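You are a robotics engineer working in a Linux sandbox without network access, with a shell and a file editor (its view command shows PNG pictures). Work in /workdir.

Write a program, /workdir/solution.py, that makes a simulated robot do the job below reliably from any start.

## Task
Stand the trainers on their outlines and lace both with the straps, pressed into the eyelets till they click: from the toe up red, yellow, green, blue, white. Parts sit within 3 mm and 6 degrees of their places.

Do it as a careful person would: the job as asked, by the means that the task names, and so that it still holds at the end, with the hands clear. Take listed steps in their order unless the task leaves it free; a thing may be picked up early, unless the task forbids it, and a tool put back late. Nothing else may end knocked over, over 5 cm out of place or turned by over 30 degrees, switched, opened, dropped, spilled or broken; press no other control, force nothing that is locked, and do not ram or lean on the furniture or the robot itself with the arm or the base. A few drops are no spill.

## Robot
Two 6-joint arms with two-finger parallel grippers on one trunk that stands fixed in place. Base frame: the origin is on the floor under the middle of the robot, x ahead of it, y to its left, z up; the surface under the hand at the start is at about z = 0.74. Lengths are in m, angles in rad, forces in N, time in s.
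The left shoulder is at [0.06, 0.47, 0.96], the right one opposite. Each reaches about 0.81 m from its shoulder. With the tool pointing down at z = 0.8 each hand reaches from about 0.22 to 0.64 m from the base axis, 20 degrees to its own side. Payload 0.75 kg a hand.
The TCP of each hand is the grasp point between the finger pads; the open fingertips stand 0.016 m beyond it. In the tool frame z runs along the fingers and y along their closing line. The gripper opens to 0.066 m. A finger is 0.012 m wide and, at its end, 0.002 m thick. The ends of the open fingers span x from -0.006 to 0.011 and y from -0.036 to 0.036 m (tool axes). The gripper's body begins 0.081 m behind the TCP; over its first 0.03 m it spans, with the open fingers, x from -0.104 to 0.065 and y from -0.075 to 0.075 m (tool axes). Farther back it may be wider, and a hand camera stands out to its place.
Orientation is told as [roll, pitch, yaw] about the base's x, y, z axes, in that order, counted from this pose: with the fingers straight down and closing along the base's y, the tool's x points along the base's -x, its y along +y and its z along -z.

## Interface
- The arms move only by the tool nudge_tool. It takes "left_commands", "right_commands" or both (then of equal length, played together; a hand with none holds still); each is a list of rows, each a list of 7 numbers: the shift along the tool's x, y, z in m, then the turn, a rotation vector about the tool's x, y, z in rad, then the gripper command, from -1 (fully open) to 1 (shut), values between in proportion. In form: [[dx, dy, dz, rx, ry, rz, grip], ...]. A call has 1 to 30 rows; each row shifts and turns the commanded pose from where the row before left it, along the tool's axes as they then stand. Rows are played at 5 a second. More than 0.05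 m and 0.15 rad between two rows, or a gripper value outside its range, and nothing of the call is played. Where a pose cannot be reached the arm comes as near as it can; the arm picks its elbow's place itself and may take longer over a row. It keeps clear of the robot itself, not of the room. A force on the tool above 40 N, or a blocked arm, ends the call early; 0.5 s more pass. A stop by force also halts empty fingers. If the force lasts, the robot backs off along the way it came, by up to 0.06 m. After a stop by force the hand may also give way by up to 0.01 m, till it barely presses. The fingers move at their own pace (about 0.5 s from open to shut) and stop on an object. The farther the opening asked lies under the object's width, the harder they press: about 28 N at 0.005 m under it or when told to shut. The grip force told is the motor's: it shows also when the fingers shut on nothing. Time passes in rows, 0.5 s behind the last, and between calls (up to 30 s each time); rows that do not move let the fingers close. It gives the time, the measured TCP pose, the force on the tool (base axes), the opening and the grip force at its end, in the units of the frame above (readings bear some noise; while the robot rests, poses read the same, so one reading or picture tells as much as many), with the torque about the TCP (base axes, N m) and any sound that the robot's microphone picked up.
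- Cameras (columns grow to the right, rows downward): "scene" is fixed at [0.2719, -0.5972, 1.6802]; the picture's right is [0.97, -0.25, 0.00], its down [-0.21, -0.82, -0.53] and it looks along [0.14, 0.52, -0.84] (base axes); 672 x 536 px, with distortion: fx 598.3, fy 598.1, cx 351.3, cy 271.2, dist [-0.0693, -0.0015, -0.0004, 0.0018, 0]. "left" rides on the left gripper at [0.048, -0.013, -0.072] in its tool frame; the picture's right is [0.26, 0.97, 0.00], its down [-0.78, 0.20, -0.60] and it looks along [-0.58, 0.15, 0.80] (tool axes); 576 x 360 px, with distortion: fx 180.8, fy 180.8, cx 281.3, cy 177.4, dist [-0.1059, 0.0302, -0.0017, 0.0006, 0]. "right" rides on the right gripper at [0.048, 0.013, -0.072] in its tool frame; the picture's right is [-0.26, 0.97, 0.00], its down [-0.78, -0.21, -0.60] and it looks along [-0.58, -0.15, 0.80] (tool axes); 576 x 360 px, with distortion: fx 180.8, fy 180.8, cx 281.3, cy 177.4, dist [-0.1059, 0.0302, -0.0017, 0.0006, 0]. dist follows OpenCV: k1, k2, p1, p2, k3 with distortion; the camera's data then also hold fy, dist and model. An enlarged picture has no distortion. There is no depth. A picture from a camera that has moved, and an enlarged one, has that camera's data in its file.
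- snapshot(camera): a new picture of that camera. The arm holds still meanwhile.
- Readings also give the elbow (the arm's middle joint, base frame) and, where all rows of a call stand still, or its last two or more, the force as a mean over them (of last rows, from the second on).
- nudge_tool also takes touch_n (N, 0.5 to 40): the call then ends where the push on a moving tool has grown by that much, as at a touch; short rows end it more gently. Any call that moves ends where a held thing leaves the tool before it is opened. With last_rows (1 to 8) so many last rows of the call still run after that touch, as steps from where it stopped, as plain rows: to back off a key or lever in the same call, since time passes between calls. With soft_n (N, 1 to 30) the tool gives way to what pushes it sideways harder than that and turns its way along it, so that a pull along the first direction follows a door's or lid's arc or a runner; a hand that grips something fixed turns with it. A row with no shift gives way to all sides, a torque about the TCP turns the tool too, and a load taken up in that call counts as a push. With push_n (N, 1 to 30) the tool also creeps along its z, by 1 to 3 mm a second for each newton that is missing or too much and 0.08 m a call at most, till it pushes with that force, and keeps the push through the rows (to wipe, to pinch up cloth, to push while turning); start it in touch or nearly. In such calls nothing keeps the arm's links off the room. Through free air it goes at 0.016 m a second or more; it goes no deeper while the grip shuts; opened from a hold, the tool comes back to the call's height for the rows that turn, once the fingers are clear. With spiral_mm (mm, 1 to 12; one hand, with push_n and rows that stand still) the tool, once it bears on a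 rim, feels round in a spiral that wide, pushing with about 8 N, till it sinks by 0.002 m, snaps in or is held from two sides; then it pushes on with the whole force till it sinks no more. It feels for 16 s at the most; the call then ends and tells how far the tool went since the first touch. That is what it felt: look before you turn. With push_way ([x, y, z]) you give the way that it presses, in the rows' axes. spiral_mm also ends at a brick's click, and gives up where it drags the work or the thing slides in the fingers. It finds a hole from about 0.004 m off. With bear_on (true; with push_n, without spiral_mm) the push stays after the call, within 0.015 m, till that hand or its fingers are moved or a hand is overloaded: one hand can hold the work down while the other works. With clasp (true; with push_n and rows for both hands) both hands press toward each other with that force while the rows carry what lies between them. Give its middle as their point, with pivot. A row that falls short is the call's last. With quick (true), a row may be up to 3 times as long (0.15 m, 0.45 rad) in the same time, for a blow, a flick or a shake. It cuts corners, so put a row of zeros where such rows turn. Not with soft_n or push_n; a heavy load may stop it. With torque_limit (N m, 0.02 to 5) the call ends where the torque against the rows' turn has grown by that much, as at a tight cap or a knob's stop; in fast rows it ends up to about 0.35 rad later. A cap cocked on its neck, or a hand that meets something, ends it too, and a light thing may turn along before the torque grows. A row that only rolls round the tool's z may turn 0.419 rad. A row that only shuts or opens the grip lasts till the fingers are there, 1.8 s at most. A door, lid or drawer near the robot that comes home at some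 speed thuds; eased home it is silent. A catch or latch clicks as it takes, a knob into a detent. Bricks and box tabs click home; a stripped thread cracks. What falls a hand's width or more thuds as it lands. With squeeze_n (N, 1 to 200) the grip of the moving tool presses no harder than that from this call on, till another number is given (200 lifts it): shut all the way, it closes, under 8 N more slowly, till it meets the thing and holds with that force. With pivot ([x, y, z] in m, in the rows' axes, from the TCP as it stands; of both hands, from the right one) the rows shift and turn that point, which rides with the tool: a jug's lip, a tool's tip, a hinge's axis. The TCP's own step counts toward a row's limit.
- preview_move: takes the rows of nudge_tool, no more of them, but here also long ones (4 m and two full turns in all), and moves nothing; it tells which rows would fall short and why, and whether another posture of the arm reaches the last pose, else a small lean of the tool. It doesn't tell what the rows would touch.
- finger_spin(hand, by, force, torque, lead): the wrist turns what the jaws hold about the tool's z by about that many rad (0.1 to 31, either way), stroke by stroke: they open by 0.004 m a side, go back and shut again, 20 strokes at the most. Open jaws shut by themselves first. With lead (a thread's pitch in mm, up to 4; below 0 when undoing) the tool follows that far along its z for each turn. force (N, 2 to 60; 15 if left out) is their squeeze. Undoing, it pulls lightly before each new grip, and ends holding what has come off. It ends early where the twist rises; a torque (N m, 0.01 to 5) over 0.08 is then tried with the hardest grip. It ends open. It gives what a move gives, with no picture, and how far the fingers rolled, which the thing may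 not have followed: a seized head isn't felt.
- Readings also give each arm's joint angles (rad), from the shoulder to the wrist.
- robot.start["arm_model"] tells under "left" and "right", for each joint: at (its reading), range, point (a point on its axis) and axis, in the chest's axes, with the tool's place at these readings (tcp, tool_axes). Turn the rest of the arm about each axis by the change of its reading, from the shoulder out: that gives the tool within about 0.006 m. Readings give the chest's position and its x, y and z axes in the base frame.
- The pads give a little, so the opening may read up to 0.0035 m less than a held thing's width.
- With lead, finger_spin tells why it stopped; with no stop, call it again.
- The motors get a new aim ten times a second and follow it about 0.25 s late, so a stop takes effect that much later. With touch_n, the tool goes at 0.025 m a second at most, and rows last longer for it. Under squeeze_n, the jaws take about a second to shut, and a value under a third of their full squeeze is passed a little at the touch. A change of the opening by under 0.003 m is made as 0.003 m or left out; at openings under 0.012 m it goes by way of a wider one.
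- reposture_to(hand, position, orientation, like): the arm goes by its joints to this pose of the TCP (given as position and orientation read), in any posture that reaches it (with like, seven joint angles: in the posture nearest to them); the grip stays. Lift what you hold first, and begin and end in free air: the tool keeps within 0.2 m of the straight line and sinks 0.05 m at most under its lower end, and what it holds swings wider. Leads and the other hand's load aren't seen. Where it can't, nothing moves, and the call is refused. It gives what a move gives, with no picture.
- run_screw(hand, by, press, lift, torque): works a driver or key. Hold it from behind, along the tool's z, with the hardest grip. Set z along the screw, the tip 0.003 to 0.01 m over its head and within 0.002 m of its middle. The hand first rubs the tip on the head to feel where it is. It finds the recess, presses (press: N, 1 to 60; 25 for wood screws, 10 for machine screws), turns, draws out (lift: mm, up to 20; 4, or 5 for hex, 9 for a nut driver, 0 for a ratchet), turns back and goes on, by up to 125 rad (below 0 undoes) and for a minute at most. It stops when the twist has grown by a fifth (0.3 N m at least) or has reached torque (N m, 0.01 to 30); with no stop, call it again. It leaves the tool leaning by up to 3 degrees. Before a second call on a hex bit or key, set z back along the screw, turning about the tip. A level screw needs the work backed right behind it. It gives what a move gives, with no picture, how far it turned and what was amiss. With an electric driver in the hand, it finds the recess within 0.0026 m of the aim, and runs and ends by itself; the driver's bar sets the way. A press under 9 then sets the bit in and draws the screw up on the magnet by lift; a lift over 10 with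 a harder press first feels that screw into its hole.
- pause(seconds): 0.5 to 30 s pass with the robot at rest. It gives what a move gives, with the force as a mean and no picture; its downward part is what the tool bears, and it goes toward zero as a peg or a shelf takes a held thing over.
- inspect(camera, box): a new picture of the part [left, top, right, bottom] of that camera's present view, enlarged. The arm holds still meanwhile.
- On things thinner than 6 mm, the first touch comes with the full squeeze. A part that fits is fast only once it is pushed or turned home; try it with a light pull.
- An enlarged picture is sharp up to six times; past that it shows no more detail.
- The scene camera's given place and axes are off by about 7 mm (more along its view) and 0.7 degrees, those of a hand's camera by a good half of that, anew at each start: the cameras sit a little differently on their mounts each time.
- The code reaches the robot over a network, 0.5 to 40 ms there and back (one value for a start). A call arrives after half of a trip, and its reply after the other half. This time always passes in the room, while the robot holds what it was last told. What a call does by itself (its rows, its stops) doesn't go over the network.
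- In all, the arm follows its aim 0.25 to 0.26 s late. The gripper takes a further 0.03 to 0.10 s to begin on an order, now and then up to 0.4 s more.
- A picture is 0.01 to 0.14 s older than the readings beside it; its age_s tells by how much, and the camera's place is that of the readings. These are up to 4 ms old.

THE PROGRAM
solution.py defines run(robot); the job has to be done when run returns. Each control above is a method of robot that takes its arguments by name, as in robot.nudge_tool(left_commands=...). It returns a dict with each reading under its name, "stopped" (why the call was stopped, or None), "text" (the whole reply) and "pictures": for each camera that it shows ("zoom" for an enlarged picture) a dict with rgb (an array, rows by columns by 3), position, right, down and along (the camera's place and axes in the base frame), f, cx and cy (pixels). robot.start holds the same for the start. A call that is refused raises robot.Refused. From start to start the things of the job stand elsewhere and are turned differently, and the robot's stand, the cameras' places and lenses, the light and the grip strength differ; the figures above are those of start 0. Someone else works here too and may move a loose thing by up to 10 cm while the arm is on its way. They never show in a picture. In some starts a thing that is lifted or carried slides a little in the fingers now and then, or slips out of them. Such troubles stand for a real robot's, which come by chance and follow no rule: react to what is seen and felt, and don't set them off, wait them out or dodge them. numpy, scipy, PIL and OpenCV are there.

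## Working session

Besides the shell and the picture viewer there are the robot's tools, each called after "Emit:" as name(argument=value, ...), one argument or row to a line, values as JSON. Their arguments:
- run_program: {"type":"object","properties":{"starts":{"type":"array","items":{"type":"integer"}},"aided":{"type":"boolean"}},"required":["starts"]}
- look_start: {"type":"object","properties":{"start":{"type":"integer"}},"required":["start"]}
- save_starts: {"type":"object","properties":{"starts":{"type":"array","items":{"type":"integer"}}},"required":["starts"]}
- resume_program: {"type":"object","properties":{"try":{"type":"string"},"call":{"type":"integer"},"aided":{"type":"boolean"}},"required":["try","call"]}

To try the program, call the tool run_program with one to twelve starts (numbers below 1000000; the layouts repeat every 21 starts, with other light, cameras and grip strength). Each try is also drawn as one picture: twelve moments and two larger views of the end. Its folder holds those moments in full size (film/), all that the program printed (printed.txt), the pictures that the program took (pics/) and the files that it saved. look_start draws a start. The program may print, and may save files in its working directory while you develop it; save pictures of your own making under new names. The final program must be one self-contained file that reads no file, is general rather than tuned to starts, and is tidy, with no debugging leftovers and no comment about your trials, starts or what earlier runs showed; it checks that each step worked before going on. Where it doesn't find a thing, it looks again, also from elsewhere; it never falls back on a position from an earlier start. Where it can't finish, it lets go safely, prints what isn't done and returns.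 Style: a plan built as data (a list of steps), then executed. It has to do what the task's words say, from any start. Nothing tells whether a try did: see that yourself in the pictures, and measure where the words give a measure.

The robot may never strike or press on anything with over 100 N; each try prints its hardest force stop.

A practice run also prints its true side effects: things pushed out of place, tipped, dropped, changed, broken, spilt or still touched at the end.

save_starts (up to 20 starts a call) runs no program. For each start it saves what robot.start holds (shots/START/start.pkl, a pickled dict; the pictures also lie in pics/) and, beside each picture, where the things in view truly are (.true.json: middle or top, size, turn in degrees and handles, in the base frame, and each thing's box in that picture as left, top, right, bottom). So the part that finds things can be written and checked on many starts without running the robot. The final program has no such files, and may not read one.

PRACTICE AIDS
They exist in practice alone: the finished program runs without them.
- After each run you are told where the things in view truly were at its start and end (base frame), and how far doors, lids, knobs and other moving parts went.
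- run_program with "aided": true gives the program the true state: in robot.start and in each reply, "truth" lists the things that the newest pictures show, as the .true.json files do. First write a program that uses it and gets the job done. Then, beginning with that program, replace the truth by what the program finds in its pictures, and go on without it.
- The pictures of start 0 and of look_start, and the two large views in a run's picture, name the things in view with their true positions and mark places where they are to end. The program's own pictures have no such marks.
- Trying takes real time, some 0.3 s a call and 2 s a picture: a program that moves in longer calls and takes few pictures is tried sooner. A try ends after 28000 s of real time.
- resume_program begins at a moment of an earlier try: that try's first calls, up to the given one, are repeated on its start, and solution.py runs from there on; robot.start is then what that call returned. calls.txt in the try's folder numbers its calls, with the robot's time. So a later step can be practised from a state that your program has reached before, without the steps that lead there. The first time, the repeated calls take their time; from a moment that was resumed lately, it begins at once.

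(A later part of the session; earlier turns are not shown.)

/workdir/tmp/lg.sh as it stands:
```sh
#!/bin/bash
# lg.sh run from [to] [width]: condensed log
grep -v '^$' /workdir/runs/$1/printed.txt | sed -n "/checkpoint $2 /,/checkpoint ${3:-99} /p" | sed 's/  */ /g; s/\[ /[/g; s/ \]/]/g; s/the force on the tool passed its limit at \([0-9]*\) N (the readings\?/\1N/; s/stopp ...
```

```bash
cd /workdir; bash tmp/lg.sh 074_start134 16 17 170 | grep -v "confirm False\|is_free\|track True\|scene_hints\|seek_near" | sed 's/ hold True//' | head -64 | cut -c1-150
```

```text
== checkpoint 16 call 734 t 904.2 lace left white
941s confirm True sup 0.89/169 [0.334 0.306 0.745] yaw131 up[0.75 0.66 -0.]
 grasp S-ends slant90 lean0 flip-1 askew0 trouble 0.00 kerb -50.0 jams 0
952s pinch True w15.0
953s ease 30 -> 29.5
953s check_hold True w15.0 sup 0.98/53 [0.1 0.3 -0.4] [-1.1 -0.3 -0.1]
953s lift True w15.0
966s check_hold True w15.0 sup 0.80/43 [0.1 0.4 -0.3] [-1.3 -0.6 -0.3]
971s ease 25 -> 23.3
971s put_aside True [0.391 0.223 0.745] yaw-60 up[-0.87 -0.5 -0.]
 grasp L-ends slant54 lean0 flip1 askew0 trouble 0.00 kerb -99.0 jams 0
985s pinch True w15.0
986s ease 30 -> 29.9
986s check_hold True w15.0 sup 0.83/240 [0.3 -1.2 0.1] [-1.7 -0.4 -0.9]
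986s lift True w15.0
993s measure [-1.5 13.8 23.9] [-0.7 0.1 -0.] shoe [0.8 1.5 -2.1] [0.2 -0.9 0.6] w15.0 sup 0.80/203 [0.3 -1.6 -0.] [-2.6 -0.5 -0.5]
995s measure [-1.1 4.7 15.] [-0. 0.2 -0.2] shoe [0.7 1.4 -2.5] [0.1 -0.9 0.7] w15.0 sup 0.83/231 [0.3 -1.5 -0.] [-2.7 -0.4 -0.7]
996s measure [0.6 1. 11.2] [0.2 0.1 -0.3] shoe [0.5 1.3 -2.4] [0.1 -0.8 0.8] w15.0 sup 0.85/239 [0.2 -1.2 0.1] [-2.4 -0.4 -0.9]
998s measure [-2.1 0.3 4.9] [-1. 0.4 -0.3] shoe [0.7 1.7 -2.4] [0.3 -0.5 0.6] w15.0 sup 0.79/231 [0.3 -1.2 0.1] [-2.7 -0.2 -1.2]
1000s press None [-2.1 -0.1 4.9] [-1. 0.4 -0.3] F[-5.6 6.4 -0.3]
1001s ease 8 -> 4.8
1001s measure [-1.4 -0.2 9.7] [-0.5 0.2 -0.4] shoe [0.9 1.7 -2.3] [0.4 -0.4 0.5] w15.0 sup 0.82/237 [0.3 -1. 0.1] [-2.1 -0.1 -1.6]
1001s withstands_pull False w15.0
1003s ease 8 -> 5.7
1004s measure [0.1 6. 6.7] [0.8 -0.2 -0.9] shoe [1. 1.6 -2.3] [0.3 -0.5 0.6] w15.0 sup 0.83/243 [0.5 -0.8 0.1] [-2.1 0.2 -2.5]
1006s measure [0.7 -0.5 11.4] [0.1 -0.4 0.3] shoe [0.8 1.7 -2.1] [0.4 -0.5 0.5] w15.0 sup 0.86/234 [0.4 -0.8 0.1] [-2. 0.2 -2.4]
1008s measure [-0.2 -1.7 5.5] [-0. 0.6 -0.3] shoe [0.9 1.8 -2.5] [0.5 -0.4 0.5] w15.0 sup 0.83/244 [0.4 -0.6 0.2] [-1.5 0.7 -2.9]
1010s press None [0.3 -1.8 6.5] [-0.1 0.5 -0.2] F[-11.1 13.8 -3.4]
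1011s ease 8 -> 9.4
1011s measure [-0.2 -3.1 15.9] [-0.1 0.6 -0.4] shoe [0.8 1.5 -2.5] [0.3 -0.5 0.5] w15.0 sup 0.88/218 [0.4 -0.5 0.2] [-1.5 0.9 -3.3]
1011s withstands_pull False w15.0
1012s ease 8 -> 10.0
1014s measure [1. 4.2 15.1] [0.2 -0.2 0.3] shoe [1. 1.6 -2.3] [0.3 -0.6 0.4] w15.0 sup 0.86/233 [0.4 -0.4 0.2] [-1.4 1. -3.4]
1015s measure [0.3 -0.9 14.3] [-0.1 0.1 -0.3] shoe [1.1 1.4 -2.4] [0.3 -0.5 0.3] w15.0 sup 0.87/226 [0.4 -0.3 0.2] [-1.4 1. -3.6]
1018s measure [-1.6 -0.3 5.] [-0.9 1. -0.5] shoe [1.2 1.3 -2.1] [0.7 -0.5 0.2] w15.0 sup 0.78/233 [0.5 -0.3 0.2] [-1.4 1.2 -3.8]
1020s press None [-1.2 -0. 4.8] [-0.6 0.9 -0.3] F[7.1 -9.8 -1.9]
1021s ease 8 -> 7.9
1021s measure [-1.8 -0.6 13.] [-0.5 0.2 0.1] shoe [0.9 1.6 -2.4] [0.3 -0.4 0.4] w15.0 sup 0.86/227 [0.5 -0.3 0.2] [-1.1 1.1 -3.6]
1021s withstands_pull False w15.0
1022s ease 8 -> 8.5
1023s measure [-1.4 3.9 19.7] [-0.7 0.4 0.] shoe [0.9 1.5 -2.5] [0.3 -0.4 0.3] w15.0 sup 0.84/212 [0.5 -0.3 0.2] [-1.7 1.1 -3.6]
1025s measure [-0.4 0.7 11.4] [0.1 0.1 -0.4] shoe [0.8 1.3 -2.4] [0.3 -0.4 0.3] w15.0 sup 0.84/233 [0.5 -0.1 0.2] [-1.6 1.2 -4.]
1027s measure [-1.2 -0.9 6.1] [0.4 0.5 0.1] shoe [1.1 1.2 -2.1] [0.4 -0.3 0.4] w15.0 sup 0.83/242 [0.5 -0.3 0.2] [-0.6 1.1 -3.8]
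1029s press None [-1.2 -0.8 6.1] [0.4 0.5 0.1] F[1.8 -0.3 -1.7]
1030s ease 8 -> 8.0
1030s measure [-1.1 -1.6 14.5] [-0.4 0.5 0.2] shoe [0.9 1.3 -2.4] [0.3 -0.2 0.4] w15.0 sup 0.86/220 [0.5 -0.2 0.2] [-1.2 1.2 -3.8]
1030s withstands_pull False w15.0
1032s ease 8 -> 7.0
1033s measure [-0.9 3.6 17.5] [-0.3 0. 0.1] shoe [1. 1.1 -2.2] [0.3 -0.3 0.4] w15.0 sup 0.84/216 [0.5 -0.2 0.2] [-1.5 1.3 -3.9]
1034s measure [-0.3 0.5 13.4] [0.1 0.2 0.4] shoe [0.9 1. -2.2] [0.3 -0.3 0.3] w15.0 sup 0.85/224 [0.4 -0.3 0.2] [-1.3 1.1 -3.6]
1036s measure [-0.3 -0.4 4.5] [0.6 0.5 0.] shoe [1.7 0.7 -2.] [0.3 -0.3 0.5] w15.0 sup 0.84/249 [0.4 -0.3 0.2] [-0.2 1.2 -3.6]
1038s press None [-0.3 -0.3 4.4] [0.5 0.4 0.1] F[-9.9 12.3 -2.7]
1040s ease 8 -> 8.4
1040s measure [-0. -1.3 12.9] [0.2 0.2 0.4] shoe [1.6 0.6 -2.3] [0.2 -0.3 0.5] w15.0 sup 0.89/236 [0.3 -0.3 0.1] [-0.5 1.3 -3.5]
1040s withstands_pull False w15.0
1041s ease 8 -> 7.5
1041s thread False [0. -1.7 20.5] [0.3 0.1 0.5] F[-1.7 2.4 -8.5]
1052s check_hold True w15.0 sup 0.81/240 [0.2 -0.6 0.1] [0.4 0.8 -2.3]
1057s put_aside True [0.361 0.153 0.744] yaw-0 up[-0. -1. -0.]
 grasp L-ends slant54 lean0 flip1 askew0 trouble 0.00 kerb -99.0 jams 0
1064s pinch True w15.0
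1066s ease 30 -> 30.2
1066s check_hold True w15.0 sup 0.79/240 [0.1 0.5 -0.8] [-0.6 0.5 -0.7]
1066s lift True w15.0
```

```bash
cd /workdir; bash tmp/lg.sh 074_start58 8 9 140 | grep -v "confirm False\|is_free\|track True\|scene_hints\|seek_near" | sed -n '/ pop/,$p' | grep -v "measure\|ease" | head -40;  bash tmp/lg.sh 074_start131 12 13 160 | grep -v "confirm False\|is_free\|track True\|scene_hints\|seek_near" | sed 's/ hold True//' | head -50 | cut -c1-140
```

```text
277s note left pop F [-3.3 5.6 -0.6]
278s thread True [0.4 18. 10.9] [-0.9 -0.2 0.9] F[11.1 -16.8 -7.5]
281s is_seated red False [-1.3 -1.1 -8.5] [-25.8 6.9 0.1] sup 0.06/11
281s missing right ['red'] clicks [1, 0]
282s is_seated red False [-2.1 1.3 -7.6] [-2. -2.3 0.8] sup 0.05/10
284s confirm True sup 0.72/116 [0.519 0.038 0.832] yaw-92 up[-1. 0.04 0.]
 grasp S-band slant93 lean12 flip1 askew10 trouble 1.83 kerb -73.0 jams 0
291s track False sup 0.43/76 [-0.6 0.1 -49.2] [0.4 -0.1 -0.2]
291s pinch False w13.0
294s is_seated red False [-1.3 -2.6 -10.8] [-27.5 4.3 0.2] sup 0.10/18
296s confirm True sup 0.75/120 [0.519 0.037 0.833] yaw-92 up[-1. 0.04 0.]
 grasp S-pin slant70 lean0 flip1 askew21 trouble 1.66 kerb -73.5 jams 0
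310s pinch False w0.0
320s is_seated red False [0.1 0.1 0.8] [-2.8 0.2 -0.8] sup 0.05/9
323s confirm True sup 0.80/127 [0.517 0.022 0.831] yaw-89 up[-1. -0.01 0.01]
 grasp S-pin slant70 lean0 flip-1 askew10 trouble 2.76 kerb -72.0 jams 0
333s pinch True w1.3
336s check_hold True w1.8 sup 0.81/227 [-1.5 -8. 1.8] [1.2 0.9 -18.4]
336s lift True w1.8
353s check_hold True w1.8 sup 0.93/240 [-1.5 -8.4 1.6] [1.8 0.7 -19.1]
358s put_aside True [0.35 0.207 0.744] yaw80 up[0.99 -0.17 0.]
 grasp L-ends slant54 lean0 flip1 askew0 trouble 0.00 kerb -99.0 jams 0
372s pinch True w14.8
374s check_hold True w14.8 sup 0.97/281 [0.1 -0.4 -2.5] [-0.1 -0.1 -0.]
374s lift True w14.8
387s note left snap F [3.9 -4.8 26.4]
388s press None [-0.1 0.4 -3.5] [0.6 -0. -0.3] F[-1.8 -0.8 -0.4]
391s withstands_pull True w14.8
394s thread True [0. 17.5 15.8] [-1. 0.7 -1.4] F[12.3 -17.6 -7.8]
394s mend MEND right done ['red']
== checkpoint 9 call 357 t 395.6 lace right red
== checkpoint 12 call 397 t 457.6 lace left green
469s confirm True sup 0.97/170 [0.617 0.376 0.743] yaw-180 up[-0. 1. 0.]
 grasp S-pin slant105 lean0 flip1 askew0 trouble 0.00 kerb -15.2 jams 0
479s pinch True w6.5
481s ease 30 -> 30.8
481s check_hold True w6.5 sup 0.97/178 [0.1 0.1 -0.3] [-1.1 -0.8 -0.9]
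481s lift True w6.5
496s check_hold True w6.5 sup 0.95/175 [0.1 0.1 -0.1] [-1.3 -0.5 -0.8]
501s ease 24 -> 27.5
501s put_aside True [0.436 0.174 0.744] yaw-60 up[-0.87 -0.5 -0.]
 grasp L-ends slant54 lean0 flip1 askew0 trouble 0.00 kerb -99.0 jams 0
512s pinch True w15.0
514s ease 30 -> 31.0
514s check_hold True w15.0 sup 0.96/292 [0. -0.9 -1.6] [-0.9 0.5 -0.4]
514s lift True w15.0
520s measure [0.4 10.3 22.4] [-5.1 0.7 -0.5] shoe [0.2 0.6 -1.3] [-0.2 -0.7 -0.] w14.8 sup 0.91/226 [0.2 -3.6 -1.2] [-6. 0.7 -1.4]
522s measure [0.8 5.9 17.2] [-0.6 -0.2 -0.5] shoe [-0.5 0.7 -1.6] [-0.1 -0.3 0.2] w14.8 sup 0.96/250 [0.2 -3.7 -1.2] [-6.2 0.7 -1.6]
524s measure [1.4 1.5 12.5] [-0.6 -0.2 -0.3] shoe [-0.2 1. -1.7] [0. -0.4 0.3] w14.8 sup 0.91/247 [0.2 -3.6 -1.1] [-6.8 0.6 -1.8]
525s measure [0.4 0.5 9.4] [-0.1 -0.5 0.6] shoe [-0.3 1.1 -1.7] [0.1 -0.4 0.4] w14.8 sup 0.92/258 [0.2 -3.7 -1.2] [-6.8 0.4 -1.2]
527s measure [0. -1.1 0.9] [-2.4 -0. 0.6] shoe [-0.4 0.9 -1.8] [0. -0.4 0.4] w14.8 sup 0.82/219 [0.1 -4. -0.9] [-8.6 0.5 -0.8]
528s note left snap F [16.1 -20. 24.5]
529s press None [0. 2.4 -7.2] [-1.1 0.1 0.3] F[-0.4 0.7 -0.5]
530s note left pop F [7.7 -9.6 -10.8]
530s ease 8 -> 1.7
530s measure [0.4 12.8 -9.9] [5.8 0.3 -0.4] shoe [-0.7 1.1 0.] [-0.1 -0.4 0.5] w15.2 sup 0.59/177 [0.6 5.7 -4.9] [-2.4 0.9 -1.6]
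532s ease -3 -> 1.6
532s measure [0.6 12.6 -9.9] [3.5 0.3 -0.6] shoe [-0.5 1.2 -1.6] [-0.4 -0.4 0.5] w15.2 sup 0.60/145 [0.5 5.7 -4.9] [-4.4 1. -1.7]
532s withstands_pull False w15.2
535s ease 8 -> 1.4
537s measure [1. 7. 6.7] [-3.1 -0.5 0.] BLIND [-0.5 1.2 -1.6] [-0.4 -0.4 0.5] w15.2 sup 0.59/186 [0.3 6.2 -4.9] [-8.3 1.3 -1.6]
539s measure [0.2 2.2 6.5] [0.2 -0.2 0.1] BLIND [-0.5 1.2 -1.6] [-0.4 -0.4 0.5] w15.2 sup 0.64/200 [0.3 6.3 -4.8] [-8.4 1.2 -1.6]
542s measure [-0.3 0.9 11.] [0.6 0. -0.1] BLIND [-0.5 1.2 -1.6] [-0.4 -0.4 0.5] w15.2 sup 0.63/191 [0.4 6.4 -4.8] [-8.2 1.3 -1.7]
544s measure [-0.4 1.2 10.1] [0.7 0.1 0.2] BLIND [-0.5 1.2 -1.6] [-0.4 -0.4 0.5] w15.2 sup 0.64/196 [0.3 6.5 -4.8] [-7.6 1.3 -1.6]
546s measure [-0.8 1.3 8.6] [0.3 0. -0.] BLIND [-0.5 1.2 -1.6] [-0.4 -0.4 0.5] w15.2 sup 0.65/203 [0.3 6.5 -4.8] [-7.9 1.2 -1.6]
549s measure [-1.1 1.9 0.6] [0.3 0.1 -0.1] BLIND [-0.5 1.2 -1.6] [-0.4 -0.4 0.5] w15.2 sup 0.60/170 [0.3 6.5 -4.7] [-7.7 1.2 -1.6]
553s press None [-2. 9.9 -9.8] [1.3 -0.3 -0.2] F[-3.4 7. -6.8]
554s note left snap F [0.4 0. -13.5]
554s ease 8 -> 11.1
554s measure [-2.2 9.6 1.2] [-0.7 -0.4 -0.2] BLIND [-0.5 1.2 -1.6] [-0.4 -0.4 0.5] w15.2 sup 0.62/172 [0.4 5.6 -4.8] [-10. 0.8 -1.6]
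557s ease -12 -> 10.4
557s measure [0.4 13. -9.9] [3.8 0.4 -1.3] shoe [3.2 -0.5 -1.] [-0.1 -0.2 0.3] w15.2 sup 0.59/150 [0.6 5.6 -4.8] [-5. 1. -2.8]
557s withstands_pull True w15.2
561s thread True [0.9 30.3 18.] [3.2 1.2 -1.1] F[10.9 -15. -5.7]
== checkpoint 13 call 474 t 562.2 lace right green
```

```bash
cd /workdir; cat > tmp/holds.py <<'E'
import sys,glob,re,numpy as np
np.set_printoptions(precision=1,suppress=True,linewidth=200)
rows=[]
for f in sorted(glob.glob('/workdir/runs/0[6-9]*/printed.txt')):
    if f.split('/')[3][:3] in ('063','064','065','066','067','068','069','070','071'): continue
    L=[re.sub(' +',' ',l.strip()).replace('[ ','[').replace(' ]',']') for l in open(f,errors='ignore') if l.strip()]
    col='?'; last=None
    for i,l in enumerate(L):
        m=re.search(r'scene_hints (\w+)',l)
        if m: col=m[1]
        m=re.search(r'measure \[.*hold True w\S+ sup \S+ \[(.*?)\] \[(.*?)\]',l)
        if m: last=[float(x) for x in (m[1]+' '+m[2]).split()]
        if re.search(r'note \w+ snap',l) and last:
            k=i+1
            while k<len(L) and not re.search(r' thread |checkpoint',L[k]): k+=1
            pop=any(re.search(r'note \w+ pop',x) for x in L[i:k+1])
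            rows.append((f.split('/')[3],col,pop,last))
H=np.array([r[3] for r in rows]); P=np.array([r[2] for r in rows]); print(len(rows),P.sum())
for lo,hi in ((-9,-3.5),(-3.5,-2.5),(-2.5,-1.5),(-1.5,-.5),(-.5,.5),(.5,9)):
    m=(H[:,1]>=lo)&(H[:,1]<hi); print('y',lo,hi,m.sum(),P[m].sum())
for c in ('red','yellow','green','blue','white'): m=np.array([r[1]==c for r in rows]); print(c,m.sum(),P[m].sum())
for r in rows:
    if r[2]: print(r)
E
python3 tmp/holds.py
```

```text
422 11
y -9 -3.5 9 2
y -3.5 -2.5 10 0
y -2.5 -1.5 16 0
y -1.5 -0.5 73 2
y -0.5 0.5 240 6
y 0.5 9 74 1
red 93 7
yellow 86 1
green 83 1
blue 81 1
white 79 1
('060_start27', 'white', True, [0.3, -0.5, -0.0, -2.7, 1.8, -2.9])
('062_start43', 'red', True, [-0.2, -0.4, -0.2, -4.2, -0.2, 1.2])
('062_start43', 'blue', True, [0.1, -0.9, -0.6, -3.3, -0.3, -0.1])
('062_start60', 'red', True, [0.1, 0.7, -0.5, 0.8, -1.7, 3.2])
('062_start89', 'red', True, [-0.2, 0.2, -0.5, -2.2, -0.2, 2.3])
('072_start110', 'red', True, [0.3, 0.0, -0.7, -1.7, -1.8, 2.0])
('072_start110', 'yellow', True, [0.2, -4.7, -0.2, -7.8, 0.1, -0.6])
('072_start42', 'red', True, [0.3, 0.0, -0.3, -1.8, 0.0, -1.7])
('072_start81', 'red', True, [0.0, -1.2, 0.6, -1.7, -0.9, 1.5])
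('074_start131', 'green', True, [0.1, -4.0, -0.9, -8.6, 0.5, -0.8])
('074_start58', 'red', True, [-0.0, -0.0, -0.4, -2.7, 1.0, -1.1])
```

```bash
cd /workdir; for r in 064 065 066 067 068; do echo == $r; grep -av '^$' runs/${r}_start89/printed.txt | sed -n '/LIVE/,$p' | sed 's/  */ /g; s/\[ /[/g; s/ hold True.*//' | cut -c1-130 | head -14; done; cat dev/e23.py
```

```text
== 064
=========== LIVE 160
163s note right pop F [-1. -0.7 -0.3]
open 162.7 pop w 0.024 0.1 [0.5088, -0.1011, 0.8529] [-1. -0.7 -0.3]
pause 164.2 w 0.024 0.0 [0.5089, -0.101, 0.8531] [-0.6 -0.9 -1.9]
164s is_seated red False [-6. -2.7 -9.7] [-0.2 0.3 0.6] sup 0.09/15
== 065
=========== LIVE 160
158s measure None
163s note right pop F [-0.4 -0.3 4.4]
force [0, 0, -1] 6 [-0.8 0.2 -1.7] [-0.4 -0.3 4.4]
163s measure None
force [0, 0, -1] 6 [-3. -1.5 -10.2] [1.1 1.2 7.8]
164s measure None
force [0, 0, -1] 6 [0.1 0.3 -0.2] [6.3 10.1 14.2]
165s measure None
force [0, 0, -1] 6 [-0. 0.1 -0.2] [7.9 11.1 19.5]
166s measure None
167s measure None
open 167.8 w 0.024 0.0 [0.5055, -0.1023, 0.8415] [-2.9 -3.7 0.4]
pause 169.4 w 0.024 0.0 [0.5055, -0.1021, 0.8421] [-2.3 -4.1 0.3]
== 066
=========== LIVE 160
158s measure [-0.2 -0.8 -0. ] [-1.5 -0.3 0.5] shoe [-1.4 0.2 -2.5] [0.1 -0.4 -0.6]
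force [0, 0, -1] 6 [-0. 0.2 -0. ] [3.8 5.9 4.1]
164s measure [-0.2 -0.8 -0. ] [-1.4 -0.3 0.4] shoe [-1.7 0.4 -2.6] [0.1 -0.3 -0.7]
force [0, 0, -1] 6 [0.1 0.2 -0.3] [3.1 5.3 12.1]
166s measure [-0.3 -0.7 -0. ] [-1.6 -0.3 0.6] shoe [-1.7 0.6 -2.8] [0.1 -0.1 -0.7]
force [0, 0, -1] 6 [0. 0. -0.4] [4.2 1.8 19.7]
167s measure [-0.3 -0.7 -0. ] [-2.6 -0.4 0.8] shoe [-1.8 0.7 -3. ] [0.1 -0.1 -0.6]
force [0, 0, -1] 6 [0.2 0.1 -0.5] [7.6 9. 25.6]
170s measure [-0.3 -0.7 -0. ] [-2.6 -0.4 1. ] shoe [-1.6 0.9 -3.3] [0.1 -0.1 -0.6]
172s measure [-0.3 -0.7 -0.1] [-2.6 -0.4 0.8] shoe [-1.8 0.4 -2.6] [0.1 -0. -0.6]
174s note right pop F [-1.6 -2.4 -0.8]
open 173.5 pop w 0.024 0.1 [0.5094, -0.1008, 0.8529] [-1.6 -2.4 -0.8]
pause 175.1 w 0.024 0.1 [0.5095, -0.1007, 0.8531] [-0.8 -1. -1.6]
== 067
=========== LIVE 160
158s measure [-0.2 -0.8 -0. ] [-1.5 -0.3 0.5] shoe [-1.4 0.2 -2.5] [0.1 -0.4 -0.6]
force [0.7, 0, -0.7] 20 [3.6 -1.2 -0.7] [-9.2 0. 12. ]
165s measure [-0.2 -0.8 0. ] [-1.4 -0.3 0.5] shoe [1.7 -0.8 -3. ] [0.1 -0.2 -0.5]
force [-0.7, 0, -0.7] 20 [-2.8 1.2 -0.4] [22.3 9. 14.3]
167s measure [-0.2 -0.7 -0. ] [-1.5 -0.4 0.5] shoe [-2. 0.2 -2.5] [0.1 -0.2 -0.4]
force [0, 0.7, -0.7] 20 [0.3 7.7 0.8] [-2.3 -18.2 17.7]
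170s measure [-0.4 -0.6 -0. ] [-1.7 -0.5 2. ] shoe [-1.9 2.3 -0.7] [-2.4 0.1 -0.3]
force [0, -0.7, -0.7] 20 [0.2 -6. -2.8] [5.8 19.3 12.8]
172s measure [-0.2 -0.8 -0.1] [-1.6 -0.2 -0.6] shoe [-1.7 -1.4 -1.8] [2.2 -0. 0.1]
175s measure [-0.2 -0.8 -0. ] [-1.7 -0.2 0. ] shoe [-1.9 -1.6 -1.5] [0.6 0.2 0.1]
176s note right pop F [0. 0.7 -1.5]
open 176.3 pop w 0.024 0.0 [0.5087, -0.1043, 0.8541] [0. 0.7 -1.5]
pause 177.8 w 0.024 0.2 [0.5089, -0.1042, 0.8543] [-0.5 -0.2 -1.7]
== 068
=========== LIVE 151
151s measure [0.1 -0.8 1.2] [-0.5 0.4 0.8] shoe [-1. 1.5 -2.7] [-0. -0.1 -0.2]
press 4 156.9 w 0.015 31.5 [0.5102, -0.0992, 0.8531] [-5.2 -5. 9.2]
157s measure [0.1 -0.7 0.9] [-0.9 0.1 0.4] shoe [-0.5 2.5 -2.9] [0.1 -0.1 -0. ]
press 8 158.2 w 0.015 31.0 [0.5105, -0.0992, 0.8528] [-7.5 -4.2 12.9]
158s measure [0.1 -0.9 0.7] [-0.6 -0. 0.5] shoe [-0.3 2.7 -3.1] [0.2 -0.1 0. ]
159s note right snap F [-6.3 -2.6 17.6]
press 12 159.3 snap w 0.015 30.9 [0.5104, -0.0996, 0.8519] [-6.3 -2.6 17.6]
159s measure [-0.2 -0.7 -0.1] [-1.6 -0.1 0.4] shoe [-0.3 2.5 -3. ] [0.1 -0.1 -0.1]
160s measure [-0.2 -0.8 -0.1] [-1.6 -0. 0.3] shoe [-0.3 2.3 -2.6] [0.1 -0.2 -0.1]
open 161.8 w 0.024 0.0 [0.5102, -0.0998, 0.8524] [-0.2 0.2 -1.8]
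pause 163.4 w 0.024 0.1 [0.5103, -0.0997, 0.8526] [0.5 -0.2 -1.1]
163s is_seated red True [-0. -1. -0.2] [-1.6 0. -0.9] sup 0.91/157
from e6 import *
class Go(BaseException): pass
class Until(Hybrid):
    def __getattr__(s,name):
        if s.k>=s.n and not s.live: raise Go
        return Hybrid.__getattr__(s,name)
def state(robot,RUN,ck,N):
    import io,contextlib
    f=glob.glob(f'/workdir/runs/{RUN}/ck{ck:02d}*')[0]; c,k=pickle.load(open(f,'rb'))
    h=Until(RUN,int(f.split('call')[1].split('_')[0]),N,robot); h.live=False; attach(c,h)
    with contextlib.redirect_stdout(io.StringIO()):
        try: getattr(c,S.PLAN[k][0])(*S.PLAN[k][1:])
        except Go: pass
    h.live=True; print('=========== LIVE',h.k); return c,c.straps[S.PLAN[k][1:]]
def force(s,way,f):
    a=s.arm; aim,start=a.aim,a.tip
    a.play([aim+a.leads_for(np.array(way)*f,a.joints)]*3); print('force',way,f,((a.tip-start)[:3,3]*1e3).round(1),a.force); s.measure(); return aim
def say(a,what):
    r=a.reply; print(what,r['t'],r.get('heard',''),'w',a.opening,r[a.name+'_finger_force'],r[a.name+'_position'],a.force)
def press(s,way,forces):
    a=s.arm; aim,leads=a.aim,a.leads_for(np.array(way),a.joints)
    for f in forces:
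        if s.clicks: break
        a.play([aim+f*leads]*2); say(a,f'press {f}'); s.measure()
    a.rest(); s.measure()
@guarded
def run(robot):
    c,s=state(robot,'062_start89',7,151); a=s.arm; a.set_opening(0); s.measure()
    press(s,[0,0,-1],[22,26])
    a.work_fingers(0.024); say(a,'open'); a.note(robot.pause(seconds=1)); say(a,'pause'); s.is_seated()
```

```bash
cd /workdir; wc -l src/*; cat solution.py; ls runs | tail -12
```

```text
  106 src/10_geometry.py
  178 src/20_shapes.py
  277 src/30_vision.py
  369 src/40_arm.py
   46 src/50_calibration.py
  193 src/60_spotting.py
  201 src/70_trainer.py
   91 src/75_grasps.py
  499 src/80_strap.py
  148 src/90_main.py
 2108 total
import sys; sys.path.insert(0,'/workdir/dev'); import e6
def run(robot): e6.run(robot)
073_start66
073_start76
073_start98
074_start131
074_start134
074_start51
074_start52
074_start53
074_start57
074_start58
074_start63
074_start98
```

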